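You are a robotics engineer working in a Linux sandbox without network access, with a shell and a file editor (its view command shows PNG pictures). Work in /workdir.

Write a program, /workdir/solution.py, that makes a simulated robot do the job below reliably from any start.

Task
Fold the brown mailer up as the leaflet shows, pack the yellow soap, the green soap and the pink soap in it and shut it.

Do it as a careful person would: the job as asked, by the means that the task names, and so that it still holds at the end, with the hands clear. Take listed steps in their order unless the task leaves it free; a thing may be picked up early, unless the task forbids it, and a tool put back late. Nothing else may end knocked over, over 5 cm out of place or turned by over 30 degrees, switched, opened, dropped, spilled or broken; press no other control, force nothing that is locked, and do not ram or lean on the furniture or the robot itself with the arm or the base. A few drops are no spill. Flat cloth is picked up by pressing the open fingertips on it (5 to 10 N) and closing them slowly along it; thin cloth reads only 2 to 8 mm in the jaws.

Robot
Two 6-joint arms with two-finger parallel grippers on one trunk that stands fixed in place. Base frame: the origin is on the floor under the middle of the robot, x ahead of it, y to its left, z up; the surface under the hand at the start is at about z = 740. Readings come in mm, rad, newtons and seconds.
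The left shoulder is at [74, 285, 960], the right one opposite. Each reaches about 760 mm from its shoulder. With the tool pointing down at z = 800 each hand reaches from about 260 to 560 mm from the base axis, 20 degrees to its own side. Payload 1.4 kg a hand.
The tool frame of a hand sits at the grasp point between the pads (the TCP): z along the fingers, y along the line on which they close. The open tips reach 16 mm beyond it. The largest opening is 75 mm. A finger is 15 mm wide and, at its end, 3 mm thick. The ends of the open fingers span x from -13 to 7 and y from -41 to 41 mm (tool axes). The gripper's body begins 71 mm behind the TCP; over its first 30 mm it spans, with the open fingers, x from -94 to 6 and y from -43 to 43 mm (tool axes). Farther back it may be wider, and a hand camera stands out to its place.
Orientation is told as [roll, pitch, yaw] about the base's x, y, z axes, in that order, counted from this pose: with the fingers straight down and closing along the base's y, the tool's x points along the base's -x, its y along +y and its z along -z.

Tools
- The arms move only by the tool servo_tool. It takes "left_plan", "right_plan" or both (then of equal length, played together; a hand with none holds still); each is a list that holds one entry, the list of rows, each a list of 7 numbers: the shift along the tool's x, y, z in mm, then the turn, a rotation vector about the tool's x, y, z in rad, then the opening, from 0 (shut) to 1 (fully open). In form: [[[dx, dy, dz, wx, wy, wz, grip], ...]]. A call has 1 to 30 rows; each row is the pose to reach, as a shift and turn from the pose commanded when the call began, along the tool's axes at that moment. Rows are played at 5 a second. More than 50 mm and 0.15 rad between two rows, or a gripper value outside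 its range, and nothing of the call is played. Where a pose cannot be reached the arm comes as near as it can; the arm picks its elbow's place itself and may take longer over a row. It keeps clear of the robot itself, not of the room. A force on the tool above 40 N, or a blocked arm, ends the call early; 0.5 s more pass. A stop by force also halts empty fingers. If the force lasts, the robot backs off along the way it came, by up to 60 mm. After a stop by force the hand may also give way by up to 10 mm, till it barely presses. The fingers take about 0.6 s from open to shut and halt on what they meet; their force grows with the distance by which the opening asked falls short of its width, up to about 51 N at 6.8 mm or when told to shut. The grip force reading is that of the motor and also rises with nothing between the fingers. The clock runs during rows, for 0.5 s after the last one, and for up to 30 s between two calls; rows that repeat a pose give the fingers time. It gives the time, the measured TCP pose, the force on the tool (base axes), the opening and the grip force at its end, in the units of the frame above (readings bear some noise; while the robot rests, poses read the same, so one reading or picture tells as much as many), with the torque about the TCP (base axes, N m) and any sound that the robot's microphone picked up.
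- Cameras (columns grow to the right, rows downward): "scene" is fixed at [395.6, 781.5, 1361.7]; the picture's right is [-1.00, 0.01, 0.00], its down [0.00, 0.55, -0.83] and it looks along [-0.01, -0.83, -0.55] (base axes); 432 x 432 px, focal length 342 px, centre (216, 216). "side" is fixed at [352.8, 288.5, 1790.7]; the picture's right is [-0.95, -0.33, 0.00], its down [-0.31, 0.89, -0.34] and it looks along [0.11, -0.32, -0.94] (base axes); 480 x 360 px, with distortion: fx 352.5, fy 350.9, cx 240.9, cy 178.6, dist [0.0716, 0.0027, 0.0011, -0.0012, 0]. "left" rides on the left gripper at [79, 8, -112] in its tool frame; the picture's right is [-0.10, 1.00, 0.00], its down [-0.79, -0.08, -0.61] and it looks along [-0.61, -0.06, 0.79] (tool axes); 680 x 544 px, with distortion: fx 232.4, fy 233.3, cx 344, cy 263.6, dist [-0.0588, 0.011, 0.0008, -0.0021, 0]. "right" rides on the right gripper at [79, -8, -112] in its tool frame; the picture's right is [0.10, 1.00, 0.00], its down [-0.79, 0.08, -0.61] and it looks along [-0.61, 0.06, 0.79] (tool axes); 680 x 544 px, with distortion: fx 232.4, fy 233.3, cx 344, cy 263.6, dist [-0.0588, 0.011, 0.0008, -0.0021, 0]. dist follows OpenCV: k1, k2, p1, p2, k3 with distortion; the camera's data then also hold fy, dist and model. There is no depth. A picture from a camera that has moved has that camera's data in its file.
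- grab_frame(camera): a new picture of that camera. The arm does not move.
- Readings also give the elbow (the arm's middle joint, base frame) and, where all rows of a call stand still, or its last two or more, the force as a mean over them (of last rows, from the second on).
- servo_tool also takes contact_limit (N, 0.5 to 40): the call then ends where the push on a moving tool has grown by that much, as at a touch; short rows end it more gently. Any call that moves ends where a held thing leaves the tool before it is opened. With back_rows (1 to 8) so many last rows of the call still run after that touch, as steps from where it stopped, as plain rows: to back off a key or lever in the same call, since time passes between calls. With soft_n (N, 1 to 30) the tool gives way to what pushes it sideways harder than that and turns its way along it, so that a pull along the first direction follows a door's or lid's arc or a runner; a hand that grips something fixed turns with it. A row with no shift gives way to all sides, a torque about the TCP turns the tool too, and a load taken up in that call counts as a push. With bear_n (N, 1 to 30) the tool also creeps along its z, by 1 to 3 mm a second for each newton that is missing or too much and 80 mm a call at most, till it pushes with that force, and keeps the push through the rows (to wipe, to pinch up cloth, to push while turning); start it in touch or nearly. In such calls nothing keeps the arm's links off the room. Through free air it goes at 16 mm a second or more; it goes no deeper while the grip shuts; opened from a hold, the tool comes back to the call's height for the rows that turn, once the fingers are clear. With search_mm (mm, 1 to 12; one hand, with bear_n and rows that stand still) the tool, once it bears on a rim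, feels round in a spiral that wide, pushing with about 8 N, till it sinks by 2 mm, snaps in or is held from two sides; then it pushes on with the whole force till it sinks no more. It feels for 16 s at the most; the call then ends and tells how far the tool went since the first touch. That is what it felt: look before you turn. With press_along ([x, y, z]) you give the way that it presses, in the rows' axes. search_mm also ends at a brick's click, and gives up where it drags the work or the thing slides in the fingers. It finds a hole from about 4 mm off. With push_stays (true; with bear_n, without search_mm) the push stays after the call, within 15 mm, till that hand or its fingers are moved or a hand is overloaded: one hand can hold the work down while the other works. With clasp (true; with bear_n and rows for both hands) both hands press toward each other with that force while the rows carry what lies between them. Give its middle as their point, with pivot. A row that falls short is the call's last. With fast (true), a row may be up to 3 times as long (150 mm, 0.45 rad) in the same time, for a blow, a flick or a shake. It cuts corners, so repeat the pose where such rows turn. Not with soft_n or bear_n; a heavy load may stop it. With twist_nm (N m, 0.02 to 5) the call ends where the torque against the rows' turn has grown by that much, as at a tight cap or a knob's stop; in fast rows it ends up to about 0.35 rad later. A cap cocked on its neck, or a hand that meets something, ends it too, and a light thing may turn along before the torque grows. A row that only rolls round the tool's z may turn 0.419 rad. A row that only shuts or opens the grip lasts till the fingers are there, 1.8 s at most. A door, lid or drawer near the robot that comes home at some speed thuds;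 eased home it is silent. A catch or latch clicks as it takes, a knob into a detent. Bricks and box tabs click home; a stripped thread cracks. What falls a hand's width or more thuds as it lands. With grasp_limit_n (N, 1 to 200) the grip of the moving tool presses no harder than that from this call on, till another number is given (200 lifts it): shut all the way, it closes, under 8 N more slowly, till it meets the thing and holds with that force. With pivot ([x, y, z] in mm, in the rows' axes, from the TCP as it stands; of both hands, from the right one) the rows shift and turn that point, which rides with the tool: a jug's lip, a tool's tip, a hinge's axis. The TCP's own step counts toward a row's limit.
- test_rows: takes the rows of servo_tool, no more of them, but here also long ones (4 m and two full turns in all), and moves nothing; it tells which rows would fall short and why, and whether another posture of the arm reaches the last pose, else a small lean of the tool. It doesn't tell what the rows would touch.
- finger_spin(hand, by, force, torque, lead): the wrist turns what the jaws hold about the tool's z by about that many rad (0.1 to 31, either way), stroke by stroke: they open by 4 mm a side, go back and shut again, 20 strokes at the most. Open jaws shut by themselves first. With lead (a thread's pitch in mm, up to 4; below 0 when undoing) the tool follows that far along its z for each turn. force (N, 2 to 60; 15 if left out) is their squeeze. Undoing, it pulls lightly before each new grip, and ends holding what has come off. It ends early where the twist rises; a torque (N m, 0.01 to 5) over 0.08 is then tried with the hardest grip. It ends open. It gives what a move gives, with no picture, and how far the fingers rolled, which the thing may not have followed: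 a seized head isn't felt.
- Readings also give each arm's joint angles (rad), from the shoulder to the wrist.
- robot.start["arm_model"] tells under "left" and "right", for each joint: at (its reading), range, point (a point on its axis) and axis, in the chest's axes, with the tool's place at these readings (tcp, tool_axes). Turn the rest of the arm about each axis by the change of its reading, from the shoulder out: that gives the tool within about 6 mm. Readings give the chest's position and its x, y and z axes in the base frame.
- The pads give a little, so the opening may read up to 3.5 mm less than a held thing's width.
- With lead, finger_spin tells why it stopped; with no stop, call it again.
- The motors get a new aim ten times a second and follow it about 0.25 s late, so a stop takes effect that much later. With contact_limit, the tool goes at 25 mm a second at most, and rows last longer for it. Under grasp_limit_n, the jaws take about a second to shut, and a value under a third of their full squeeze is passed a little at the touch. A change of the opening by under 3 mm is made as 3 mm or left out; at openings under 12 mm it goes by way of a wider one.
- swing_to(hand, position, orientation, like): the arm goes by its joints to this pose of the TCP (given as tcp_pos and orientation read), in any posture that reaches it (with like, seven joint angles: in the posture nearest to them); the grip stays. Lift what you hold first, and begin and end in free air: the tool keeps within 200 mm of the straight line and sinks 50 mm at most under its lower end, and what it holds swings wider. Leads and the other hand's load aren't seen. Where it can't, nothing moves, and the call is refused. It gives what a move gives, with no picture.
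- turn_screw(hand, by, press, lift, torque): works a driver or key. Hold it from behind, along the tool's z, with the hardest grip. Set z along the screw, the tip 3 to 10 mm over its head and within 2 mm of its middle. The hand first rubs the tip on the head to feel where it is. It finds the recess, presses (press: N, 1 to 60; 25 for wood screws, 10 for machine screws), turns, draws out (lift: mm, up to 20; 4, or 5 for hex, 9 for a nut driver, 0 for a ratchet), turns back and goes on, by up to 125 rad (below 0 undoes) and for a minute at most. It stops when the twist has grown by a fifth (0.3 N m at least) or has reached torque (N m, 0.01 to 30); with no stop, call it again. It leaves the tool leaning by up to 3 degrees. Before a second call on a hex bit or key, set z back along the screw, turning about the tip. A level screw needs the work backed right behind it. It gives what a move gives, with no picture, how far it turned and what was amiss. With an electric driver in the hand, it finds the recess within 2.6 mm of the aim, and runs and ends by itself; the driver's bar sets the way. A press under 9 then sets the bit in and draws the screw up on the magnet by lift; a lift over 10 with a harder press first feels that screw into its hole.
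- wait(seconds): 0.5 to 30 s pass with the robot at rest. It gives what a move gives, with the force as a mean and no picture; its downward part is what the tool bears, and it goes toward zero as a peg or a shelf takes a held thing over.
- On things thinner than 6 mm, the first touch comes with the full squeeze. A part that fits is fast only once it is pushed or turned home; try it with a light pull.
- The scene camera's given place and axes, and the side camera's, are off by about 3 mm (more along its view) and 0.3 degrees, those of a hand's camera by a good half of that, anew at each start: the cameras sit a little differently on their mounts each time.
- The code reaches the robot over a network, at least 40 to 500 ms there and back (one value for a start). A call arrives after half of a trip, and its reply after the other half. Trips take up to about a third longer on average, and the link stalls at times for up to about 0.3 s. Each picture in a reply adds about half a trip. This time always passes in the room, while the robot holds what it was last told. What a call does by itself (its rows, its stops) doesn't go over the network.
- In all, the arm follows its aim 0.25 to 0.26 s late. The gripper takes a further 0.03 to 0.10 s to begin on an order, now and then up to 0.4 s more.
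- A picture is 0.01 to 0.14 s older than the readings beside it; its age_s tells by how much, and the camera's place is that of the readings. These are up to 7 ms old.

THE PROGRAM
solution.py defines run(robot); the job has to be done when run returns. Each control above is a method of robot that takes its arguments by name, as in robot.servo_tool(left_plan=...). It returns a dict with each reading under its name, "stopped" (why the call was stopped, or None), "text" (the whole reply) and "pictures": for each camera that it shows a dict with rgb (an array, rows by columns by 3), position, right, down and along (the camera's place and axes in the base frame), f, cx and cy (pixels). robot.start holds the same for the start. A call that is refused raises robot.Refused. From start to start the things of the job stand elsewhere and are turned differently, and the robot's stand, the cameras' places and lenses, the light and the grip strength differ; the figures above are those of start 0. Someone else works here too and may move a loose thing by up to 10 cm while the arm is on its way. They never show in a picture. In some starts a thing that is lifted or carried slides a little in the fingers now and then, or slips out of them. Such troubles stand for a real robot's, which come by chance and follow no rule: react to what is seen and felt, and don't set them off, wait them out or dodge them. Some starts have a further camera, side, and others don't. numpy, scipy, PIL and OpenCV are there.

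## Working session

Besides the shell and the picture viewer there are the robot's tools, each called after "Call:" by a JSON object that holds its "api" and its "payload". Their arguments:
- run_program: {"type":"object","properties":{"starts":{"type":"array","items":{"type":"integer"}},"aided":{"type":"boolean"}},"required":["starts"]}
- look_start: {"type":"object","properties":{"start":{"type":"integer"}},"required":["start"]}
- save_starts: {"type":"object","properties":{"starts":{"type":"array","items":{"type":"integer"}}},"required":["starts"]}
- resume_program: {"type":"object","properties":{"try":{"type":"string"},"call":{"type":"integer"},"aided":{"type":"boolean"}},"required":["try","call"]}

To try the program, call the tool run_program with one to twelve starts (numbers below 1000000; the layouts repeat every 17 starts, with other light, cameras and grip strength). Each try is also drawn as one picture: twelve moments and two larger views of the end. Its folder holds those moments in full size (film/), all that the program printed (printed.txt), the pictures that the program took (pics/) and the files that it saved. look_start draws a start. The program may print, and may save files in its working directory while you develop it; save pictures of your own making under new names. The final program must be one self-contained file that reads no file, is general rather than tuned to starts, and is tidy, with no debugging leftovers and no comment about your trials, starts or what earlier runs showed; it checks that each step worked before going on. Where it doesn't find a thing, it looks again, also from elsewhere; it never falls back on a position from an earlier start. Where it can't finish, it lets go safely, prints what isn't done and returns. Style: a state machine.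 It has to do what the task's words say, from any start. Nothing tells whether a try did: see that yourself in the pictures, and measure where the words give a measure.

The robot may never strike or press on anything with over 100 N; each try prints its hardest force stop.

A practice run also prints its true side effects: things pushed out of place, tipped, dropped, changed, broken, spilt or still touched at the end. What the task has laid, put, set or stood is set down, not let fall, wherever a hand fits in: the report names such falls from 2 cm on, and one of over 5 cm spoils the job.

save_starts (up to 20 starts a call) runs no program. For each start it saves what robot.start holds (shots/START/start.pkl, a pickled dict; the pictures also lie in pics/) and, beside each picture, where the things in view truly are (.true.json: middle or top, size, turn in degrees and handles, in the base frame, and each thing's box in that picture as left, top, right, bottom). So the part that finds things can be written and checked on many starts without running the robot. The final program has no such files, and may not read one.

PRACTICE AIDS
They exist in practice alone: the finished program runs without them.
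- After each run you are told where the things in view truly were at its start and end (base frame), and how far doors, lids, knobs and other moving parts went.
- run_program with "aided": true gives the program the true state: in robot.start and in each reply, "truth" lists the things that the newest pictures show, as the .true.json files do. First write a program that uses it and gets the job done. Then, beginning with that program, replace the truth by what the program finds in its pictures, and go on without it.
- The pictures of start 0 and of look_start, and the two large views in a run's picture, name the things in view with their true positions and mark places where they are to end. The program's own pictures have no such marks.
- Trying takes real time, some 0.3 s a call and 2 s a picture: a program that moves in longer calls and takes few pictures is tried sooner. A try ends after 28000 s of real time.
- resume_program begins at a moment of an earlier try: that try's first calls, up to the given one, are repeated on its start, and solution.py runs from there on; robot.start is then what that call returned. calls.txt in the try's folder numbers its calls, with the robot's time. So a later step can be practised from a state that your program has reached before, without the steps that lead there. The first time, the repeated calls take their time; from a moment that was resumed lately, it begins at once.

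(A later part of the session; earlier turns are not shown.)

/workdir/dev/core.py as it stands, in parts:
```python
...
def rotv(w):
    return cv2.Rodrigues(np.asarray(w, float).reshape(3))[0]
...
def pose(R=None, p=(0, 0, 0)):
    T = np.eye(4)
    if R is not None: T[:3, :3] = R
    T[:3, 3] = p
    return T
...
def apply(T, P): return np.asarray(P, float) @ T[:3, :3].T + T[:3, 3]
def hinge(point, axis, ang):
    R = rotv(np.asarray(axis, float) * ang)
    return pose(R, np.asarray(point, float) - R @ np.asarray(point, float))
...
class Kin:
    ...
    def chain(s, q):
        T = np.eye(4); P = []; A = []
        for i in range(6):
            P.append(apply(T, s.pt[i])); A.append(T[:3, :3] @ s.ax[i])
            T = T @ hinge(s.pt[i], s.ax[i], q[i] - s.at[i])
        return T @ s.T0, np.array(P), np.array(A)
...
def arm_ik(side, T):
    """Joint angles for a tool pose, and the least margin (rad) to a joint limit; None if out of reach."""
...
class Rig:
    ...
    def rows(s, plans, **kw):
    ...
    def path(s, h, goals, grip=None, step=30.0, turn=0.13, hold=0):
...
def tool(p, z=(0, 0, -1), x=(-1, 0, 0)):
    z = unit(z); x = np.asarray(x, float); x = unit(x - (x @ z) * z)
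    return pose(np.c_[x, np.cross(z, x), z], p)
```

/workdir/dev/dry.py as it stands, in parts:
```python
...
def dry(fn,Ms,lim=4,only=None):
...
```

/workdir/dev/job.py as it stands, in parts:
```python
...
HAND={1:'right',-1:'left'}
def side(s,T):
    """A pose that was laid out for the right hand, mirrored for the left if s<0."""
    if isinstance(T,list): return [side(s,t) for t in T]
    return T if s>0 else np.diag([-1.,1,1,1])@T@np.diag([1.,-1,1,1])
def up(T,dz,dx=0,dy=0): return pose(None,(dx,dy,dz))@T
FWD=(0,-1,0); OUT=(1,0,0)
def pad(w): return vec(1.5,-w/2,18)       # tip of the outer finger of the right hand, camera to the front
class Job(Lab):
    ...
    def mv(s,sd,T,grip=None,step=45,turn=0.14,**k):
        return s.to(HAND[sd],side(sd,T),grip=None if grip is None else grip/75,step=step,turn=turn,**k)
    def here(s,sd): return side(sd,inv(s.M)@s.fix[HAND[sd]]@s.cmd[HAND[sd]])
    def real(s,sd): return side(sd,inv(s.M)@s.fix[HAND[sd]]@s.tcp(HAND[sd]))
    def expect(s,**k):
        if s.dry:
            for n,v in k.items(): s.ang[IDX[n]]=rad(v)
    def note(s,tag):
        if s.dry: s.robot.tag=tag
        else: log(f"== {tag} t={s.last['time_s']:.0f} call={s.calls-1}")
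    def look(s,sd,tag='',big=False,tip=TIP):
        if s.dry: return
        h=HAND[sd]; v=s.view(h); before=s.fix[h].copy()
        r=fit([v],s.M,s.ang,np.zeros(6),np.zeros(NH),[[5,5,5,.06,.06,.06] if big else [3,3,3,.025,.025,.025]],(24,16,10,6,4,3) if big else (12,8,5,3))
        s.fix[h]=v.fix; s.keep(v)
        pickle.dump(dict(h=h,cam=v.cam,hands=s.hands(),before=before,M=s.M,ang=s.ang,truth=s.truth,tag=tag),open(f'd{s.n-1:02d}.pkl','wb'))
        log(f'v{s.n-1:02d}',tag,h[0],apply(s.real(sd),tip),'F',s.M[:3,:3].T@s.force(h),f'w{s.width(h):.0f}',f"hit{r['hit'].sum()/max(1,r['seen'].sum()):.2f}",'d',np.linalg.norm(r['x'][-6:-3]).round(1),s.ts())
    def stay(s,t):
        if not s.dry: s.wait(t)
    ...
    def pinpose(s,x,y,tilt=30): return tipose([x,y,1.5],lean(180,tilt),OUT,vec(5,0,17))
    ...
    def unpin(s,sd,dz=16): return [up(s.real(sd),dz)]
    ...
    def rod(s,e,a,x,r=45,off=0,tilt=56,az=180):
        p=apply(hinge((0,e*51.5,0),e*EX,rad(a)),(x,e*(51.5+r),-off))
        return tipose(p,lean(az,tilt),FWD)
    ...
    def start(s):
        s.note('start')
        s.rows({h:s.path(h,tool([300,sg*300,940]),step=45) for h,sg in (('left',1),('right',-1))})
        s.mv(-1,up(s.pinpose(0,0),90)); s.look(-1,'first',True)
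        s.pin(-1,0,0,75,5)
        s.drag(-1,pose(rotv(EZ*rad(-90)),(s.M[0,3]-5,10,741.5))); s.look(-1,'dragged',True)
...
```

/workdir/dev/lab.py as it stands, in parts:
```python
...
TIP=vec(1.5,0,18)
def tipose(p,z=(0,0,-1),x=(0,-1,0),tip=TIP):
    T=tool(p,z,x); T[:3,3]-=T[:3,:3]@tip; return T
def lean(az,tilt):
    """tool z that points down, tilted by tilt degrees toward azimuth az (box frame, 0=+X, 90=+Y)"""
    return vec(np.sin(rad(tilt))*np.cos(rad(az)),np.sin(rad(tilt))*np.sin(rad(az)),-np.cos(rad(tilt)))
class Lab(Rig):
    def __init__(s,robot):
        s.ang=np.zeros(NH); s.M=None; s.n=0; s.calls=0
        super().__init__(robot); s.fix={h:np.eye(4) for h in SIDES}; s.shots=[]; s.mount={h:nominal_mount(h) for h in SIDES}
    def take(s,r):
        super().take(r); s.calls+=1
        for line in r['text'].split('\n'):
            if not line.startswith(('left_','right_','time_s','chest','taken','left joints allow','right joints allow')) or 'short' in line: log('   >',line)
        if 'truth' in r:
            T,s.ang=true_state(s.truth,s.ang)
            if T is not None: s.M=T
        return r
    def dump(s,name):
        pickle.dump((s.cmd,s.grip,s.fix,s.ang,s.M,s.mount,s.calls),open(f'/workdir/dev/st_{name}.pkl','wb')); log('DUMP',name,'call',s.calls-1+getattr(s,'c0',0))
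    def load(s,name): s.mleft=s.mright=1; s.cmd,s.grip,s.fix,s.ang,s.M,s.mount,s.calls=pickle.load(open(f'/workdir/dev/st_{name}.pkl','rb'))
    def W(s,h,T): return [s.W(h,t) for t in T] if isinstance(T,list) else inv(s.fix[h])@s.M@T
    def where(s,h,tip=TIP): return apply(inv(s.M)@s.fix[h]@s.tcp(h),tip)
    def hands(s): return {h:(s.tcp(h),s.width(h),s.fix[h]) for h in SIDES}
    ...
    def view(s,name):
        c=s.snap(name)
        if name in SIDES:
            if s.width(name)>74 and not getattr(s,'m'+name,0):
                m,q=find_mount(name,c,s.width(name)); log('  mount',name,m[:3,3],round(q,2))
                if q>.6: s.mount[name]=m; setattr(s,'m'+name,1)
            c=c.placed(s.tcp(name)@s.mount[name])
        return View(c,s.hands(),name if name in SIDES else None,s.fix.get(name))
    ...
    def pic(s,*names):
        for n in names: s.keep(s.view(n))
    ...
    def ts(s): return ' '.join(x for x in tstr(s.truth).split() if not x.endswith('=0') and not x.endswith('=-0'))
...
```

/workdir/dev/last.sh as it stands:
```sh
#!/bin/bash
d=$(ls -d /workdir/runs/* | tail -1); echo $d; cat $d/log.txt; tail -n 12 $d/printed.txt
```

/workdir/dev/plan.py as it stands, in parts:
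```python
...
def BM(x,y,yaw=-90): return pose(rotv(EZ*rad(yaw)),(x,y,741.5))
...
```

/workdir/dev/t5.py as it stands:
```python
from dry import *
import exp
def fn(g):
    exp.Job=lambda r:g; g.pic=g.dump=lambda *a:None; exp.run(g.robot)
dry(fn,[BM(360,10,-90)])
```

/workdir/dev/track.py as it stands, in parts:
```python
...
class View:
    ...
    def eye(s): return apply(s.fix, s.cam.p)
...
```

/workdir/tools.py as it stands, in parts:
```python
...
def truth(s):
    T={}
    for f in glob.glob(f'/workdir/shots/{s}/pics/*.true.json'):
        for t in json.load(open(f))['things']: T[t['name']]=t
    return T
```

Call:
{"api": "run_program", "payload": {"starts": [0], "aided": true}}

```text
start 0: the program ran to its end; ended at 51 s after 56 calls; force stops 1, the hardest at 40 N; side effects: order box is still touched; order box right back ear is still touched; picture: runs/027_start0/film.png
truly, at the start (base frame, mm): brown mailer middle [371.0, -9.0, 741.0], turned -105.0 degrees; yellow soap middle [337.0, 270.0, 748.0], turned -115.0 degrees; brown mailer inside top [375.0, -10.0, 743.0], turned -105.0 degrees; green soap middle [333.0, -352.0, 748.0], turned -125.0 degrees; pink soap middle [510.0, -338.0, 748.0], turned -106.0 degrees; brown mailer right inner wall middle [320.0, -201.0, 741.0], turned to -0.0 degrees (shut 90.0, open 0.0); brown mailer right wall top middle [329.0, -168.0, 741.0], turned to -0.0 degrees (shut 90.0, open 0.0); brown mailer right outer wall middle [338.0, -134.0, 741.0], turned to -0.0 degrees (shut 90.0, open 0.0); brown mailer right back ear middle [420.0, -143.0, 741.0], turned to 0.0 degrees (shut 90.0, open 0.0); brown mailer front wall middle [291.0, 12.0, 741.0], turned to 0.0 degrees (shut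 90.0, open 0.0); brown mailer right front ear middle [262.0, -102.0, 741.0], turned to -0.0 degrees (shut 90.0, open 0.0); brown mailer left front ear middle [322.0, 126.0, 741.0], turned to -0.0 degrees (shut 90.0, open 0.0); brown mailer right lid wing middle [502.0, -157.0, 741.0], turned to 0.0 degrees (shut 90.0, open 0.0); brown mailer left outer wall middle [404.0, 117.0, 741.0], turned to -0.0 degrees (shut 90.0, open 0.0); brown mailer back wall middle [452.0, -30.0, 741.0], turned to -0.0 degrees (shut 90.0, open 0.0); brown mailer left wall top middle [413.0, 151.0, 741.0], turned to -0.0 degrees (shut 90.0, open 0.0)
truly, at the end (base frame, mm): brown mailer middle [355.0, 1.0, 741.0], turned -101.0 degrees; yellow soap middle [337.0, 270.0, 748.0], turned -115.0 degrees; brown mailer inside top [359.0, 0.0, 743.0], turned -101.0 degrees; green soap middle [333.0, -352.0, 748.0], turned -125.0 degrees; pink soap middle [510.0, -338.0, 748.0], turned -106.0 degrees; brown mailer right back ear middle [419.0, -100.0, 763.0], turned to 110.1 degrees (shut 90.0, open 0.0); brown mailer right outer wall middle [332.0, -127.0, 742.0], turned to 0.0 degrees (shut 90.0, open 0.0); brown mailer back wall middle [437.0, -14.0, 742.0], turned to 0.2 degrees (shut 90.0, open 0.0); brown mailer front wall middle [274.0, 16.0, 742.0], turned to 0.0 degrees (shut 90.0, open 0.0); brown mailer right wall top middle [325.0, -161.0, 742.0], turned to 0.0 degrees (shut 90.0, open 0.0); brown mailer right lid wing middle [497.0, -137.0, 742.0], turned to 0.0 degrees (shut 90.0, open 0.0); brown mailer right inner wall middle [319.0, -195.0, 742.0], turned to 0.0 degrees (shut 90.0, open 0.0); brown mailer left outer wall middle [379.0, 129.0, 742.0], turned to 0.0 degrees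 (shut 90.0, open 0.0); brown mailer right front ear middle [254.0, -100.0, 742.0], turned to 0.0 degrees (shut 90.0, open 0.0); brown mailer left back ear middle [457.0, 102.0, 742.0], turned to 0.1 degrees (shut 90.0, open 0.0); brown mailer left front ear middle [296.0, 131.0, 742.0], turned to 0.0 degrees (shut 90.0, open 0.0)
truly, parts that move: brown mailer right inner wall turns from 90 (shut) to 0 (open) degrees: -0 at the start, -0 to -0 on the way, 0 at the end; brown mailer right wall top turns from 90 (shut) to 0 (open) degrees: -0 at the start, -0 to -0 on the way, 0 at the end; brown mailer right outer wall turns from 90 (shut) to 0 (open) degrees: -0 at the start, -0 to -0 on the way, 0 at the end; brown mailer right back ear turns from 90 (shut) to 0 (open) degrees: 0 at the start, 0 to 115.3 on the way, 110.1 at the end; brown mailer front wall turns from 90 (shut) to 0 (open) degrees: 0 at the start, 0 to 0 on the way, 0 at the end; brown mailer right front ear turns from 90 (shut) to 0 (open) degrees: -0 at the start, -0 to -0 on the way, 0 at the end; brown mailer left front ear turns from 90 (shut) to 0 (open) degrees: -0 at the start, -0 to -0 on the way, 0 at the end; brown mailer right lid wing turns from 90 (shut) to 0 (open) degrees: 0 at the start, 0 to 0 on the way, 0 at the end
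```

```bash
cd /workdir; dev/last.sh
```

```text
/workdir/runs/027_start0
  mount left [  75.4    6.7 -109.5] 0.81
v00 first l [-1.1  2.4 93.3] F [-1.8 -4.6 -0.2] w75 hit0.86 d 1.8 box [371.0, -9.0, 741.0] yaw -105.0 tilt 0
v01 near l [ 0.1 -3.6 19.7] F [-1.1 -0.1  1.4] w75 hit0.87 d 1.4 box [371.0, -9.0, 741.0] yaw -105.0 tilt 0
v02 pinned l [-1.2 -3.4  3.2] F [-2.7 -2.7 16.1] w75 hit0.85 d 2.6 box [371.0, -9.0, 741.0] yaw -105.0 tilt 0
v03 dragged l [ 7.5 -4.   4.8] F [-2.7  5.2 11.4] w75 hit0.83 d 1.2 box [371.0, -9.0, 741.0] yaw -105.0 tilt 0
v04 dragged l [ 16.8 -11.8   4.7] F [-0.1  4.1  3.4] w75 hit0.81 d 2.0 box [360.0, -7.0, 741.0] yaw -104.0 tilt 0
v05 dragged l [ 26.  -21.    3.8] F [1.3 3.7 3.4] w75 hit0.80 d 0.6 box [356.0, -6.0, 741.0] yaw -104.0 tilt 0
v06 pinned l [28.  59.9  3.1] F [-3.3 -4.3 19.5] w60 hit0.72 d 3.7 box [356.0, -5.0, 742.0] yaw -104.0 tilt 0
  mount right [  81.8   -7.2 -114.7] 0.77
v07 first r [151.9  77.6  93.4] F [ 1.6 -2.2 -0.3] w75 hit0.94 d 2.7 box [356.0, -5.0, 742.0] yaw -104.0 tilt 0
v08 pry r [152.2  74.1  27. ] F [ 0.2 -1.3  1. ] w30 hit0.93 d 2.8 box [356.0, -5.0, 742.0] yaw -104.0 tilt 0
v09 push r [145.3  74.7  -1.4] F [ 7.2 -1.7  8.2] w31 hit0.92 d 5.2 box [356.0, -6.0, 742.0] yaw -104.0 tilt 0
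v10 arc r [141.4  74.3   4.8] F [ 5.5 -0.2 -1.8] w31 hit0.92 d 2.1 box [356.0, -6.0, 742.0] yaw -104.0 tilt 0 bearR=7
v11 arc r [138.   74.3  18. ] F [ 2.5  3.1 -1.4] w31 hit0.93 d 0.3 box [356.0, -6.0, 742.0] yaw -104.0 tilt 0 bearR=24
v12 arc r [133.2  74.4  26.5] F [ 4.8  0.2 -0.6] w31 hit0.92 d 0.4 box [356.0, -6.0, 742.0] yaw -104.0 tilt 0 bearR=36
v13 arc r [126.6  74.4  34. ] F [4.3 0.2 0.5] w31 hit0.92 d 0.5 box [356.0, -6.0, 742.0] yaw -104.0 tilt 0 bearR=48
v14 pinned l [-0.7 -2.5  3.9] F [-8.  -5.8 25.7] w50 hit0.68 d 2.8 box [355.0, -6.0, 741.0] yaw -104.0 tilt 0 bearR=20
DUMP a call 34
v15 rod r [164.1  97.3  15.7] F [ 0.6 -0.5  2.2] w0 hit0.90 d 5.7 box [355.0, -6.0, 741.0] yaw -104.0 tilt 0 bearR=20
   > stops so far: 1, the hardest at 40 N
   > stopped in row 7 (right hand): the force on the tool passed its limit at 40 N (the readings are from after the stop); the commanded pose is now the measured one
v16 in r [123.1 100.5   5.6] F [-0.4 -1.2  0.4] w10 hit0.93 d 4.1 box [355.0, -6.0, 741.0] yaw -104.0 tilt 0 bearR=33
   > stops so far: 1, the hardest at 40 N
v17 a10 x102 r [110.3  99.    1.8] F [ 7.  -0.8  2.1] w0 hit0.87 d 3.2 box [355.0, -6.0, 741.0] yaw -104.0 tilt 0 bearR=47
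   > stops so far: 1, the hardest at 40 N
v18 a20 x100 r [105.2  97.2   7.1] F [ 0.4  2.8 -4.9] w0 hit0.88 d 1.0 box [355.0, -6.0, 741.0] yaw -104.0 tilt 0 back=1 bearR=55
   > stops so far: 1, the hardest at 40 N
v19 a25 x90 r [103.4  96.2   6.2] F [ 4.4  0.4 -4.7] w0 hit0.88 d 0.8 box [355.0, -5.0, 741.0] yaw -103.0 tilt 0 back=1 bearR=58
   > stops so far: 1, the hardest at 40 N
v20 a30 x82 r [102.4  95.5   7.5] F [ 5.5  1.4 -5.5] w0 hit0.88 d 1.5 box [356.0, -2.0, 741.0] yaw -101.0 tilt 0 back=3 bearR=65
   > stops so far: 1, the hardest at 40 N
v21 a45 x80 r [90.8 85.5 23.2] F [ 0.8 -0.  -2.4] w0 hit0.88 d 4.1 box [355.0, 1.0, 741.0] yaw -101.0 tilt 0 bearR=110
   > stops so far: 1, the hardest at 40 N
v22 a60 r [82.3 83.7 34.1] F [ 0.9 -2.7  1.7] w0 hit0.91 d 0.8 box [355.0, 1.0, 741.0] yaw -101.0 tilt 0 bearR=115
   > stops so far: 1, the hardest at 40 N
v23 a75 r [82.1 69.1 37. ] F [ 0.6 -2.5  1.6] w0 hit0.91 d 2.7 box [355.0, 1.0, 741.0] yaw -101.0 tilt 0 bearR=113
   > stops so far: 1, the hardest at 40 N
v24 a90 r [81.6 62.3 39.1] F [-0.  -3.1  2.3] w0 hit0.91 d 0.6 box [355.0, 1.0, 741.0] yaw -101.0 tilt 0 bearR=111
```

```bash
cd /workdir/dev; python3 - <<'E'
s=open('lab.py').read()
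s=s.replace("s.shots=[];","s.sag={h:np.eye(4) for h in SIDES}; s.shots=[];")
s=s.replace("else inv(s.fix[h])@s.M@T\n","else s.sagged(h,inv(s.fix[h])@s.M@T)\n    def sagged(s,h,T): return pose(s.sag[h][:3,:3]@T[:3,:3],T[:3,3]+s.sag[h][:3,3])\n    def settle(s,h): T=s.tcp(h); s.sag[h]=pose(s.cmd[h][:3,:3]@T[:3,:3].T,s.cmd[h][:3,3]-T[:3,3])\n")
s=s.replace("s.mount,s.calls),open","s.mount,s.calls,s.sag),open").replace("s.mount,s.calls=pickle","s.mount,s.calls,s.sag=pickle")
s=s.replace("if not line.startswith(('left_',","if not line.startswith(('stops so','left_',")
open('lab.py','w').write(s)
s=open('job.py').read()
s=s.replace("def look(s,sd,tag='',big=False,tip=TIP):\n        if s.dry: return\n        h=HAND[sd];","def look(s,sd,tag='',big=False,tip=TIP,free=False):\n        if s.dry: return\n        h=HAND[sd]\n        if free: s.settle(h)\n        ")
s=s.replace("        \n         v=s.view(h)","        v=s.view(h)").replace("\n         v=s.view(h)","\n        v=s.view(h)")
s=s.replace("'d',np.linalg.norm(r['x'][-6:-3]).round(1),s.ts())","'d',np.linalg.norm(r['x'][-6:-3]).round(1),*(['sag',s.sag[h][:3,3]] if free else []),s.ts())")
s=s.replace("    def here(s,sd): return side(sd,inv(s.M)@s.fix[HAND[sd]]@s.cmd[HAND[sd]])","    def here(s,sd):\n        h=HAND[sd]; T=s.cmd[h]; S=s.sag[h]\n        return side(sd,inv(s.M)@s.fix[h]@pose(S[:3,:3].T@T[:3,:3],T[:3,3]-S[:3,3]))")
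open('job.py','w').write(s)
s=open('dbg.py').read()
s=s.replace("""f"box {m['centre']} yaw {m['yaw']} tilt {m['tilt']} \"""","""f"box({m['centre'][0]:.0f},{m['centre'][1]:.0f},{m['centre'][2]:.0f},{m['yaw']:.0f}) tilt={m['tilt']} \"""")
open('dbg.py','w').write(s)
E
sed -n 24,34p job.py
cat > exp.py <<'E'
from job import *
def run(robot):
    s=Job(robot)
    s.rows({h:s.path(h,tool([300,sg*300,940]),step=45) for h,sg in (('left',1),('right',-1))})
    V=lambda z: tipose([20,0,1.5+z],x=OUT)
    s.mv(-1,V(90)); s.look(-1,'first',True,free=True)
    s.mv(-1,V(12),grip=75); s.look(-1,'near',free=True)
    s.mv(-1,V(-6),step=9); s.look(-1,'pinned')
    goal=pose(rotv(EZ*rad(-90)),(340,10,741.5))
    for i in range(3):
        h='left'; D=inv(s.fix[h])@goal@inv(s.M)@s.fix[h]; D[2,3]=0
        s.go(h,D@s.cmd[h],step=15,turn=.07); s.look(-1,'dragged',True)
        if s.dry: s.M=goal
    s.mv(-1,s.unpin(-1)+[up(s.pinpose(-10,165,35),14)],grip=70); s.look(-1,'near',free=True)
    s.mv(-1,up(s.pinpose(-10,165,35),-11),step=9); s.look(-1,'pinned')
    s.mv(1,tipose([150,150,90],lean(180,10),x=FWD)); s.look(1,'first',True,free=True)
    P=lambda x,z: tipose([x,174,z],lean(180,10),FWD,pad(30))
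    s.mv(1,P(147,20),grip=30); s.look(1,'pry',tip=pad(30),free=True)
    s.mv(1,[P(146,4),P(146,-4),P(126,-4)],step=7); s.look(1,'push',tip=pad(30))
    for A in ([5,10,15],[20,25,30],[35,40,45]):
        s.mv(1,[P(86.5+38*np.cos(rad(a)),50*np.sin(rad(a))-1) for a in A],step=8); s.look(1,'arc',tip=pad(30))
    s.mv(1,P(100,36),step=8); s.look(1,'arc',tip=pad(30))
    s.mv(1,up(s.real(1),6,40))
    s.mv(-1,s.unpin(-1)+[up(s.pinpose(30,0,35),14)],grip=60); s.look(-1,'near',free=True)
    s.mv(-1,up(s.pinpose(30,0,35),-11),step=9); s.look(-1,'pinned'); s.dump('a')
    R=lambda a,x,off=0,r=112,az=170: s.rod(1,a,x,r=r,off=off,az=az)
    s.mv(1,[up(R(0,160),16)],grip=0); s.look(1,'rod',free=True)
    s.mv(1,[R(0,150,-7),R(0,120,-7)],step=12); s.look(1,'in')
    for a,x in ((4,108),(10,102),(16,96),(22,85),(30,72)):
        s.mv(1,R(a,x),step=8); s.look(1,f'a{a} x{x}')
    s.dump('b')
    s.pic('scene','side')
E
python3 t5.py
```

```text
        if s.dry: s.robot.tag=tag
        else: log(f"== {tag} t={s.last['time_s']:.0f} call={s.calls-1}")
    def look(s,sd,tag='',big=False,tip=TIP,free=False):
        if s.dry: return
        h=HAND[sd]
        if free: s.settle(h)
        v=s.view(h); before=s.fix[h].copy()
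        r=fit([v],s.M,s.ang,np.zeros(6),np.zeros(NH),[[5,5,5,.06,.06,.06] if big else [3,3,3,.025,.025,.025]],(24,16,10,6,4,3) if big else (12,8,5,3))
        s.fix[h]=v.fix; s.keep(v)
        pickle.dump(dict(h=h,cam=v.cam,hands=s.hands(),before=before,M=s.M,ang=s.ang,truth=s.truth,tag=tag),open(f'd{s.n-1:02d}.pkl','wb'))
        log(f'v{s.n-1:02d}',tag,h[0],apply(s.real(sd),tip),'F',s.M[:3,:3].T@s.force(h),f'w{s.width(h):.0f}',f"hit{r['hit'].sum()/max(1,r['seen'].sum()):.2f}",'d',np.linalg.norm(r['x'][-6:-3]).round(1),*(['sag',s.sag[h][:3,3]] if free else []),s.ts())
16  r marg:[-57] plate:[-999] other:[-999]
time 37.2 calls 26
```

```bash
cd /workdir/dev; cat > t7.py <<'E'
from plan import *
from job import *
for xc in (320,340,360):
  for tilt,az in ((10,180),(20,150),(25,135)):
    print(xc,tilt,az,[round(deg(arm_ik('right',BM(xc,10)@tipose([x,174,z],lean(az,tilt),FWD,pad(30)))[1])) for x,z in ((147,0),(126,0),(113,35),(100,36),(150,60))])
E
python3 t7.py
```

```text
320 10 180 [32, 31, 24, 23, 23]
320 20 150 [56, 56, 50, 49, 46]
320 25 135 [70, 70, 64, 63, 60]
340 10 180 [26, 23, 14, -57, 15]
340 20 150 [52, 52, 46, 45, 42]
340 25 135 [67, 67, 61, 60, 57]
360 10 180 [-57, -57, -57, -57, -57]
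360 20 150 [47, 47, 41, 40, 38]
360 25 135 [63, 63, 57, 56, 54]
```

```bash
cd /workdir/dev; sed -i "s/P=lambda x,z: tipose(\[x,174,z\],lean(180,10),FWD,pad(30))/P=lambda x,z: tipose([x,174,z],lean(125,18),FWD,pad(30)+(4,0,0))/; s/tipose(\[150,150,90\],lean(180,10),x=FWD)/tipose([150,150,90],lean(125,18),x=FWD)/" exp.py; python3 t5.py
```

```text
16  r other:[2]
time 37.2 calls 26
```

Call:
{"api": "run_program", "payload": {"starts": [0], "aided": true}}

```text
start 0: the program ran to its end; ended at 48 s after 52 calls; force stops 0; side effects: order box is still touched; picture: runs/028_start0/film.png
truly, at the start (base frame, mm): brown mailer middle [371.0, -9.0, 741.0], turned -105.0 degrees; yellow soap middle [337.0, 270.0, 748.0], turned -115.0 degrees; brown mailer inside top [375.0, -10.0, 743.0], turned -105.0 degrees; green soap middle [333.0, -352.0, 748.0], turned -125.0 degrees; pink soap middle [510.0, -338.0, 748.0], turned -106.0 degrees; brown mailer right inner wall middle [320.0, -201.0, 741.0], turned to -0.0 degrees (shut 90.0, open 0.0); brown mailer right wall top middle [329.0, -168.0, 741.0], turned to -0.0 degrees (shut 90.0, open 0.0); brown mailer right outer wall middle [338.0, -134.0, 741.0], turned to -0.0 degrees (shut 90.0, open 0.0); brown mailer right back ear middle [420.0, -143.0, 741.0], turned to 0.0 degrees (shut 90.0, open 0.0); brown mailer front wall middle [291.0, 12.0, 741.0], turned to 0.0 degrees (shut 90.0, open 0.0); brown mailer right front ear middle [262.0, -102.0, 741.0], turned to -0.0 degrees (shut 90.0, open 0.0); brown mailer left front ear middle [322.0, 126.0, 741.0], turned to -0.0 degrees (shut 90.0, open 0.0); brown mailer right lid wing middle [502.0, -157.0, 741.0], turned to 0.0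 degrees (shut 90.0, open 0.0); brown mailer left outer wall middle [404.0, 117.0, 741.0], turned to -0.0 degrees (shut 90.0, open 0.0); brown mailer back wall middle [452.0, -30.0, 741.0], turned to -0.0 degrees (shut 90.0, open 0.0); brown mailer left wall top middle [413.0, 151.0, 741.0], turned to -0.0 degrees (shut 90.0, open 0.0)
truly, at the end (base frame, mm): brown mailer middle [346.0, -8.0, 741.0], turned -92.0 degrees; yellow soap middle [337.0, 270.0, 748.0], turned -115.0 degrees; brown mailer inside top [350.0, -8.0, 743.0], turned -92.0 degrees; green soap middle [333.0, -352.0, 748.0], turned -125.0 degrees; pink soap middle [510.0, -338.0, 748.0], turned -106.0 degrees; brown mailer right lid wing middle [507.0, -116.0, 758.0], turned to 47.3 degrees (shut 90.0, open 0.0); brown mailer front wall middle [263.0, -5.0, 742.0], turned to 0.1 degrees (shut 90.0, open 0.0); brown mailer back wall middle [429.0, -11.0, 742.0], turned to 0.1 degrees (shut 90.0, open 0.0); brown mailer right back ear middle [423.0, -128.0, 742.0], turned to 0.0 degrees (shut 90.0, open 0.0); brown mailer left outer wall middle [351.0, 122.0, 742.0], turned to 0.1 degrees (shut 90.0, open 0.0); brown mailer lid middle [510.0, -14.0, 742.0], turned to -0.1 degrees (shut 90.0, open 0.0); brown mailer left front ear middle [269.0, 112.0, 742.0], turned to 0.0 degrees (shut 90.0, open 0.0); brown mailer left back ear middle [432.0, 107.0, 742.0], turned to 0.0 degrees (shut 90.0, open 0.0); brown mailer left wall top middle [352.0, 157.0, 742.0], turned to -0.0 degrees (shut 90.0, open 0.0); brown mailer tuck flap middle [588.0, -17.0, 742.0], turned to 0.1 degrees (shut 90.0, open 0.0); brown mailer right outer wall middle [341.0, -138.0, 742.0], turned to 0.0 degrees (shut 90.0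, open 0.0)
truly, parts that move: brown mailer right inner wall turns from 90 (shut) to 0 (open) degrees: -0 at the start, -0 to -0 on the way, -0 at the end; brown mailer right wall top turns from 90 (shut) to 0 (open) degrees: -0 at the start, -0 to -0 on the way, -0 at the end; brown mailer right outer wall turns from 90 (shut) to 0 (open) degrees: -0 at the start, -0 to -0 on the way, 0 at the end; brown mailer right back ear turns from 90 (shut) to 0 (open) degrees: 0 at the start, 0 to 0 on the way, 0 at the end; brown mailer front wall turns from 90 (shut) to 0 (open) degrees: 0 at the start, 0 to 0.1 on the way, 0.1 at the end; brown mailer right front ear turns from 90 (shut) to 0 (open) degrees: -0 at the start, -0 to -0 on the way, 0 at the end; brown mailer left front ear turns from 90 (shut) to 0 (open) degrees: -0 at the start, -0 to -0 on the way, 0 at the end; brown mailer right lid wing turns from 90 (shut) to 0 (open) degrees: 0 at the start, 0 to 79.5 on the way, 47.3 at the end
```

```bash
cd /workdir; dev/last.sh
```

```text
/workdir/runs/028_start0
  mount left [  75.4    6.6 -109.4] 0.76
v00 first l [18.5  2.3 91. ] F [-3.  -4.4 -0.5] w75 hit0.89 d 2.1 sag [-0.3  1.1 -0.9] box(371,-9,741,-105)
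v01 near l [21.5 -2.8 16. ] F [-0.3  0.1  1.3] w75 hit0.93 d 1.6 sag [ 2.9 -1.5 -4. ] box(371,-9,741,-105)
v02 pinned l [22.  -1.1  0.9] F [ 0.5 -1.9 10.8] w75 hit0.92 d 2.7 box(371,-9,741,-105)
v03 dragged l [31.4 -3.4  6.4] F [-0.2  9.1 17.4] w74 hit0.92 d 6.5 box(371,-9,741,-105)
v04 dragged l [34.8 -9.6  6.9] F [-0.8  7.7 14.6] w74 hit0.79 d 2.0 box(343,-2,741,-97)
v05 dragged l [ 38.  -12.9   6.5] F [ 0.1  9.  20. ] w74 hit0.75 d 1.5 box(337,-2,742,-96)
v06 near l [ -8.6 175.   10.3] F [-2.4 -4.2  0.7] w70 hit0.60 d 9.1 sag [-6.3 -2.1 -2.6] box(335,-1,742,-95)
v07 pinned l [ -7.2 169.    4. ] F [-6.  -1.7 15. ] w70 hit0.62 d 7.2 box(335,-3,742,-95)
  mount right [  81.9   -7.2 -114.7] 0.8
v08 first r [154.7 147.5  90.1] F [ 0.7 -4.1  1. ] w75 hit0.91 d 2.2 sag [ 4.8  3.1 -0.2] box(335,-3,742,-95)
v09 pry r [146.5 178.5  21.9] F [ 1.9 -4.1  0.2] w30 hit0.95 d 1.4 sag [ 4.5  3.6 -0.6] box(335,-3,742,-95)
v10 push r [140.3 180.2  -0.4] F [ 7.  -5.4  7.8] w31 hit0.95 d 2.7 box(335,-3,742,-95)
v11 arc r [140.  179.7   4.3] F [ 6.2  1.2 -3. ] w31 hit0.94 d 1.7 box(335,-3,742,-95) wingR=4
v12 arc r [137.5 179.5  18.8] F [ 6.3  0.3 -2.7] w31 hit0.90 d 1.0 box(335,-3,742,-95) wingR=19
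v13 arc r [131.8 179.3  31.6] F [3.8 5.5 0.4] w31 hit0.88 d 1.9 box(335,-3,742,-95) wingR=33
v14 arc r [127.2 179.2  37.6] F [12.  -4.2  5.5] w31 hit0.89 d 2.0 box(335,-3,742,-95) wingR=41
v15 near l [ 21.6 -22.2  15.2] F [ 1.7  2.4 -1.3] w60 hit0.77 d 7.7 sag [ 8.3 -2.6  2.2] box(335,-4,742,-96) wingR=16
v16 pinned l [22.4 -5.7  4.5] F [-9.8 -9.3 26.7] w59 hit0.76 d 2.3 box(337,-6,741,-96) wingR=16
DUMP a call 36
v17 rod r [153.4 163.7   6.4] F [-0.9 -3.6  2.6] w0 hit0.90 d 7.5 sag [1.1 2.8 3.3] box(339,-7,741,-96) wingR=16
v18 in r [120.5 158.6   5.1] F [ 1.3  3.3 -3.1] w0 hit0.92 d 3.5 box(341,-8,741,-95) wingR=25
v19 a4 x108 r [108.2 160.2   8.7] F [ 2.2  1.6 -1.4] w0 hit0.85 d 1.7 box(342,-8,741,-95) wingR=38
v20 a10 x102 r [103.7 159.6  16.9] F [ 1.8 -0.4 -3.5] w0 hit0.85 d 1.1 box(343,-8,741,-94) back=2 wingR=45
v21 a16 x96 r [101.3 158.   26.1] F [ 3.2  2.2 -4.9] w0 hit0.75 d 0.5 box(344,-8,741,-93) back=8 lid=2 wingR=47
v22 a22 x85 r [ 92.2 155.   35. ] F [ 4.6  1.  -4.3] w0 hit0.77 d 1.3 box(346,-8,741,-92) back=9 lid=3 wingR=80
v23 a30 x72 r [ 70.1 149.   56.1] F [-0.   1.3 -2. ] w0 hit0.89 d 1.9 box(346,-8,741,-92) wingR=47
DUMP b call 50
```

```bash
cd /workdir/dev; cat > exp.py <<'E'
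from job import *
def body(s):
    s.mv(1,up(s.here(1),40,60),grip=40)
    V=lambda z: tipose([195,0,1.5+z],x=FWD)
    s.mv(-1,s.unpin(-1,30)+[V(40),V(12)],grip=55); s.look(-1,'near',True,free=True)
    s.mv(-1,V(-9),step=9); s.look(-1,'pinned')
    def G(wing,back,tilt,l=40,y=172):
        W=hinge((86.5,0,0),-EY,rad(wing)); B=hinge((0,51.5,0),EX,rad(back))
        z=rotv(EX*rad(tilt))@W[:3,:3]@vec(-1,0,0) if back else W[:3,:3]@vec(-np.cos(rad(tilt)),np.sin(rad(tilt)),0)
        return tool(apply(B@W,(86.5+l,y,0)),z,FWD)
    s.mv(1,G(50,0,20,85),grip=40); s.look(1,'before',True,free=True)
    s.mv(1,G(50,0,20,44),step=15); s.look(1,'straddle')
    s.mv(1,[G(a,0,20,44) for a in (60,75,90)],grip=14,step=15); s.expect(wingR=90); s.look(1,'upright')
    s.mv(1,G(90,0,20,44),grip=0,grasp_limit_n=10); s.look(1,'gripped'); s.dump('c')
    for A in ([8,16,24],[32,40,48],[56,64,72],[80,88,96]):
        s.mv(1,[G(90,a,20+a*.3,44) for a in A],step=15); s.expect(back=A[-1]); s.look(1,f'a{A[-1]}')
    s.pic('scene'); s.stay(6); s.look(1,'held')
    s.mv(1,s.here(1),grip=20); s.look(1,'open'); s.stay(2)
    s.mv(1,up(s.here(1),10,10,-30)); s.look(1,'free',free=True); s.pic('scene'); s.dump('d')
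def run(robot):
    s=Job(robot); s.load('b'); body(s)
E
cat > t5.py <<'E'
from dry import *
import exp,sys
def fn(g):
    g.pic=g.dump=lambda *a:None; M=g.M; g.load(sys.argv[1]); g.fix={h:np.eye(4) for h in SIDES}; g.sag={h:np.eye(4) for h in SIDES}; g.robot.T=dict(g.cmd); g.robot.w={h:g.grip[h]*75 for h in SIDES}; exp.body(g)
dry(fn,[BM(360,10,-90)])
E
python3 t5.py b
```

```text
6  r wingR:-2
7  r wingR:-2
10  r wingR:4
11  r wingR:-2
13  r plate:[-6]
time 20.699999999999996 calls 13
```

```bash
cd /workdir/dev; sed -i "s/s.mv(1,up(s.here(1),10,10,-30)); s.look(1,'free',free=True)/s.look(1,'free',free=True)/; s/20+a\*.3/20+a*.2/" exp.py; python3 t5.py b
```

```text
6  r wingR:-2
7  r wingR:-2
10  r wingR:2
11  r wingR:-2
12  r tuck:-3
time 19.799999999999997 calls 12
```

Call:
{"api": "resume_program", "payload": {"try": "runs/028_start0", "call": 50, "aided": true}}

```text
start 0: the program ran to its end; ended at 84 s after 29 calls; force stops 0; side effects: order box right front ear is still touched; order box left roll is still touched; order box left inner is still touched; picture: runs/029_start0/film.png
truly, at the start (base frame, mm): brown mailer middle [371.0, -9.0, 741.0], turned -105.0 degrees; yellow soap middle [337.0, 270.0, 748.0], turned -115.0 degrees; brown mailer inside top [375.0, -10.0, 743.0], turned -105.0 degrees; green soap middle [333.0, -352.0, 748.0], turned -125.0 degrees; pink soap middle [510.0, -338.0, 748.0], turned -106.0 degrees; brown mailer right inner wall middle [320.0, -201.0, 741.0], turned to -0.0 degrees (shut 90.0, open 0.0); brown mailer right wall top middle [329.0, -168.0, 741.0], turned to -0.0 degrees (shut 90.0, open 0.0); brown mailer right outer wall middle [338.0, -134.0, 741.0], turned to -0.0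 degrees (shut 90.0, open 0.0); brown mailer right back ear middle [420.0, -143.0, 741.0], turned to 0.0 degrees (shut 90.0, open 0.0); brown mailer front wall middle [291.0, 12.0, 741.0], turned to 0.0 degrees (shut 90.0, open 0.0); brown mailer right front ear middle [262.0, -102.0, 741.0], turned to -0.0 degrees (shut 90.0, open 0.0); brown mailer left front ear middle [322.0, 126.0, 741.0], turned to -0.0 degrees (shut 90.0, open 0.0); brown mailer right lid wing middle [502.0, -157.0, 741.0], turned to 0.0 degrees (shut 90.0, open 0.0); brown mailer left outer wall middle [404.0, 117.0, 741.0], turned to -0.0 degrees (shut 90.0, open 0.0); brown mailer back wall middle [452.0, -30.0, 741.0], turned to -0.0 degrees (shut 90.0, open 0.0); brown mailer left wall top middle [413.0, 151.0, 741.0], turned to -0.0 degrees (shut 90.0, open 0.0)
truly, at the end (base frame, mm): brown mailer middle [294.0, 2.0, 766.0], turned -105.0 degrees; yellow soap middle [337.0, 270.0, 748.0], turned -115.0 degrees; brown mailer inside top [298.0, 2.0, 768.0], turned -105.0 degrees; green soap middle [333.0, -352.0, 748.0], turned -125.0 degrees; pink soap middle [510.0, -338.0, 748.0], turned -106.0 degrees; brown mailer left inner wall middle [346.0, 192.0, 741.0], turned to 1.9 degrees (shut 90.0, open 0.0); brown mailer left wall top middle [337.0, 159.0, 742.0], turned to 3.0 degrees (shut 90.0, open 0.0); brown mailer left outer wall middle [328.0, 126.0, 744.0], turned to 6.2 degrees (shut 90.0, open 0.0); brown mailer left back ear middle [398.0, 97.0, 761.0], turned to -0.3 degrees (shut 90.0, open 0.0); brown mailer left front ear middle [246.0, 136.0, 748.0], turned to 2.5 degrees (shut 90.0, open 0.0); brown mailer right back ear middle [338.0, -125.0, 807.0], turned to 0.0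 degrees (shut 90.0, open 0.0); brown mailer right outer wall middle [261.0, -121.0, 791.0], turned to -0.0 degrees (shut 90.0, open 0.0); brown mailer right lid wing middle [398.0, -114.0, 866.0], turned to 47.5 degrees (shut 90.0, open 0.0); brown mailer right wall top middle [252.0, -154.0, 798.0], turned to -0.0 degrees (shut 90.0, open 0.0); brown mailer right front ear middle [188.0, -84.0, 800.0], turned to 22.2 degrees (shut 90.0, open 0.0); brown mailer back wall middle [369.0, -14.0, 785.0], turned to 37.3 degrees (shut 90.0, open 0.0)
truly, parts that move: brown mailer right inner wall turns from 90 (shut) to 0 (open) degrees: -0 at the start, -0 to -0 on the way, -0 at the end; brown mailer right wall top turns from 90 (shut) to 0 (open) degrees: -0 at the start, -0 to -0 on the way, -0 at the end; brown mailer right outer wall turns from 90 (shut) to 0 (open) degrees: -0 at the start, -0 to -0 on the way, -0 at the end; brown mailer right back ear turns from 90 (shut) to 0 (open) degrees: 0 at the start, 0 to 0 on the way, 0 at the end; brown mailer front wall turns from 90 (shut) to 0 (open) degrees: 0 at the start, 0 to 0.1 on the way, 0.1 at the end; brown mailer right front ear turns from 90 (shut) to 0 (open) degrees: -0 at the start, -0 to 23.5 on the way, 22.2 at the end; brown mailer left front ear turns from 90 (shut) to 0 (open) degrees: -0 at the start, -0 to 2.7 on the way, 2.5 at the end; brown mailer right lid wing turns from 90 (shut) to 0 (open) degrees: 0 at the start, 0 to 89.4 on the way, 47.5 at the end
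```

```bash
cd /workdir; dev/last.sh
```

```text
/workdir/runs/029_start0
v00 near l [189.1  -6.9  20.7] F [-0.1  0.2  1.5] w55 hit0.87 d 12.4 sag [ 3.2 -0.2 -3. ] box(346,-8,741,-92) wingR=47
v01 pinned l [192.5  -2.9   1.3] F [ 2.5 -0.3 23.3] w55 hit0.91 d 1.9 box(346,-8,742,-92) wingR=47
v02 before r [124.8 170.7  56.7] F [ 0.3  4.2 -2.3] w40 hit0.96 d 1.6 sag [ 7.7 -2.   0.4] box(346,-8,742,-92) wingR=47
v03 straddle r [104.9 180.   23.5] F [ 0.9 -4.1  1.5] w40 hit0.95 d 1.6 box(346,-8,742,-92) wingR=47
v04 upright r [ 86.9 183.9  29.1] F [ 2.2 -4.8  0.8] w14 hit0.93 d 5.7 box(348,-8,745,-92) tilt=2 outerL=1 wingR=80
v05 gripped r [ 87.3 186.2  27.7] F [ 2.  -3.7  0.3] w2 hit0.97 d 2.8 box(348,-8,744,-92) tilt=1 wingL=1 outerL=1 wingR=89
DUMP c call 63
v06 a24 r [ 89.  180.4  43.4] F [-2.4  6.2 -0.5] w3 hit0.85 d 12.4 box(336,-5,766,-95) tilt=10 back=3 lid=2 fearL=1 wingL=1 outerL=4 topL=4 innerL=2 wingR=81
v07 a48 r [ 76.6 169.3  82.7] F [-2.2  6.1  0. ] w3 hit0.13 d 3.6 box(306,6,792,-103) tilt=21 back=10 lid=8 fearL=2 bearL=1 wingL=1 outerL=9 topL=8 innerL=4 wingR=77
v08 a72 r [ 80.5  94.2 128.7] F [-4.2  5.7  1.3] w4 hit0.55 d 7.6 box(292,5,779,-106) tilt=15 back=49 lid=11 fearL=1 wingL=1 outerL=4 topL=6 innerL=5 wingR=85
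v09 a96 r [ 86.4  25.7 118.5] F [-3.6  1.8  2.6] w3 hit0.47 d 7.3 box(292,2,762,-106) tilt=10 lid=10 fearL=3 bearL=-6 wingL=1 outerL=6 topL=2 innerL=1 wingR=89
v11 held r [ 86.9  25.4 118.4] F [-1.8  1.8  1.3] w3 hit0.47 d 0.9 box(292,2,762,-106) tilt=10 lid=9 fearL=3 bearL=-6 wingL=1 outerL=6 topL=2 innerL=2 wingR=89
v12 open r [ 92.6  16.  108.8] F [-1.6  0.6  0.6] w20 hit0.65 d 4.0 box(294,2,766,-105) tilt=11 back=37 fearL=2 outerL=6 topL=3 innerL=2 fearR=23 wingR=48
v13 free r [ 93.   16.  108.1] F [-0.7  0.4  0.1] w20 hit0.64 d 0.7 sag [-2.7 -0.2 -0.8] box(294,2,766,-105) tilt=11 back=37 fearL=2 outerL=6 topL=3 innerL=2 fearR=22 wingR=48
DUMP d call 79
```

```bash
cd /workdir/dev; cat > t7.py <<'E'
from plan import *
from job import *
import sys; sys.path.insert(0,'..'); import tools
st=tools.start(0); K={h:Kin(st['arm_model'][h]) for h in SIDES}
def jac(h,T,tip):
    q,_=arm_ik(h,T); q,e=K[h].ik(T,q); Tt,P,A=K[h].chain(q); p=apply(T,tip)
    return np.vstack([np.cross(A,p-P).T,A.T])
kp=np.array([80,80,80,10,10,10])*1000.
g=Job.__new__(Job)
np.set_printoptions(precision=2)
for name,M,T in (('pin35 F(-9.8,-9.3,26.7)',BM(335,-4,-96),side(-1,g.pinpose(30,0,35))),('pin35 lid F(-6,-1.7,15)',BM(335,-3,-95),side(-1,g.pinpose(-10,165,35))),('pin30 (-4.6,-6.2,19.6)',BM(373,-9,-105),side(-1,g.pinpose(60,70,30))),('vert (2.5,-.3,23)',BM(346,-8,-92),side(-1,tipose([195,0,1.5],x=FWD))),('vert OUT (.5,-1.9,10.8)',BM(371,-9,-105),side(-1,tipose([20,0,1.5],x=OUT)))):
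    J=jac('left',M@T,TIP); C=(J/kp)@J.T; Ct=M[:3,:3].T@C[:3,:3]@M[:3,:3]
    print(name,'F for 10mm',np.linalg.solve(Ct,[0,0,10]),'disp for 20N',Ct@[0,0,20],'yaw deg/Nm',deg(C[5,5]*1000))
print(json.dumps([t for t in tools.truth(0).values() if t['name'] in('brown mailer lid','brown mailer','brown mailer right inner wall')])[:1500]) if (json:=__import__('json')) else 0
E
python3 t7.py
```

```text
pin35 F(-9.8,-9.3,26.7) F for 10mm [-3.26 -1.71  7.73] disp for 20N [53.23 51.63 59.73] yaw deg/Nm 5.1971263327543
pin35 lid F(-6,-1.7,15) F for 10mm [-1.26 -1.08  3.22] disp for 20N [ 51.58  58.99 102.08] yaw deg/Nm 5.040632011787079
pin30 (-4.6,-6.2,19.6) F for 10mm [-0.97 -1.09  3.92] disp for 20N [31.58 52.29 73.5 ] yaw deg/Nm 5.1146632930063225
vert (2.5,-.3,23) F for 10mm [-0.41 -0.19  6.67] disp for 20N [ 7.07  6.74 30.59] yaw deg/Nm 6.445775155028261
vert OUT (.5,-1.9,10.8) F for 10mm [ 0.09 -0.8   4.06] disp for 20N [ 3.25 31.25 55.35] yaw deg/Nm 6.4457751550282625
[{"name": "brown mailer", "centre": [371.0, -9.0, 741.0], "size": [196.0, 103.0, 3.0], "yaw": -105.0, "tilt": 0, "foot_top_z": [740.0, 743.0], "box": [268, 182, 397, 250]}, {"name": "brown mailer right inner wall", "centre": [320.0, -201.0, 741.0], "handles": [[315.0, -224.0, 741.0]], "moves": "turns", "axis": [-0.97, 0.26, 0.0], "pivot": [328.0, -171.0, 741.0], "now": -0.0, "shut_open": [90.0, 0.0], "box": [183, 178, 236, 237]}]
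```

```bash
cd /workdir/dev; python3 - <<'E'
s=open('lab.py').read()
s=s.replace("    def dump(s,name):","""    def rows(s,plans,**kw):
        r=super().rows(plans,**kw)
        if 'left_joint angles' in r:
            s.rec.append(dict(cmd=dict(s.cmd),kw=kw,moved=list(plans),**{k:v for k,v in r.items() if k not in ('truth','pictures')})); pickle.dump(s.rec,open('rec.pkl','wb'))
        return r
    def dump(s,name):""").replace("s.n=0; s.calls=0","s.n=0; s.calls=0; s.rec=[]")
open('lab.py','w').write(s)
E
cat > exp.py <<'E'
from job import *
def pin(s,sd,x,y,w,tilt=30,lift=True,depth=9):
    T=s.pinpose(x,y,tilt)
    s.mv(sd,(s.unpin(sd,22) if lift else [])+[up(T,12)],grip=w); s.look(sd,'near',True,free=True)
    s.mv(sd,[up(T,0),up(T,-depth,depth*.7*tilt/35,-depth*.7)],step=9); s.look(sd,'pinned')
def ear(s,sd,e,first=False):
    y=e*76; name=('bear' if e>0 else 'fear')+'R'; s.note(name)
    P=lambda x,z: tipose([x,y,z],lean(180,10),FWD,pad(30))
    s.mv(sd,P(150,70),grip=75 if first else 30)
    if first: s.look(sd,'first',True,free=True)
    s.mv(sd,P(149,16),grip=30); s.look(sd,'pry',tip=pad(30),free=True)
    s.mv(sd,[P(148,3),P(148,-3),P(127,-3)],step=7)
    s.mv(sd,[P(95+30*np.cos(rad(a)),42*np.sin(rad(a))-1) for a in np.arange(5,51,5)],step=8); s.look(sd,'50',tip=pad(30))
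    s.mv(sd,[P(95+34*np.cos(rad(a)),33*np.sin(rad(a))) for a in np.arange(70,131,15)],step=12); s.look(sd,'130',tip=pad(30))
    s.mv(sd,[P(95+38*np.cos(rad(a)),33*np.sin(rad(a))) for a in (145,160,172)],step=12); s.look(sd,'170',tip=pad(30))
    s.stay(4); s.mv(sd,[P(62,30),P(75,65)]); s.expect(**{name:95}); s.look(sd,'off',tip=pad(30),free=True)
def body(s):
    s.rows({h:s.path(h,tool([300,sg*300,940]),step=45) for h,sg in (('left',1),('right',-1))})
    V=lambda z: tipose([20,0,1.5+z],x=OUT)
    s.mv(-1,V(90)); s.look(-1,'first',True,free=True)
    s.mv(-1,V(10),grip=75); s.look(-1,'near',free=True)
    s.mv(-1,V(-4),step=9); s.look(-1,'pinned')
    goal=pose(rotv(EZ*rad(-90)),(350,10,741.5))
    for i in range(3):
        h='left'; D=inv(s.fix[h])@goal@inv(s.M)@s.fix[h]; D[2,3]=0
        s.go(h,D@s.cmd[h],step=15,turn=.07,bear_n=5); s.cmd[h][2,3]=s.tcp(h)[2,3]; s.look(-1,'dragged',True)
        if s.dry: s.M=goal
    pin(s,-1,45,80,40); ear(s,1,1,True)
    pin(s,-1,45,-80,40); ear(s,1,-1); s.dump('a'); s.pic('scene')
def run(robot):
    s=Job(robot); body(s)
E
cat > t5.py <<'E'
from dry import *
import exp,sys
def fn(g):
    g.pic=g.dump=lambda *a:None
    if len(sys.argv)>1:
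        g.load(sys.argv[1]); g.fix={h:np.eye(4) for h in SIDES}; g.sag={h:np.eye(4) for h in SIDES}; g.robot.T=dict(g.cmd); g.robot.w={h:g.grip[h]*75 for h in SIDES}
    exp.body(g)
dry(fn,[BM(371,-9,-105)])
E
python3 t5.py
```

```text
time 40.50000000000001 calls 25
```

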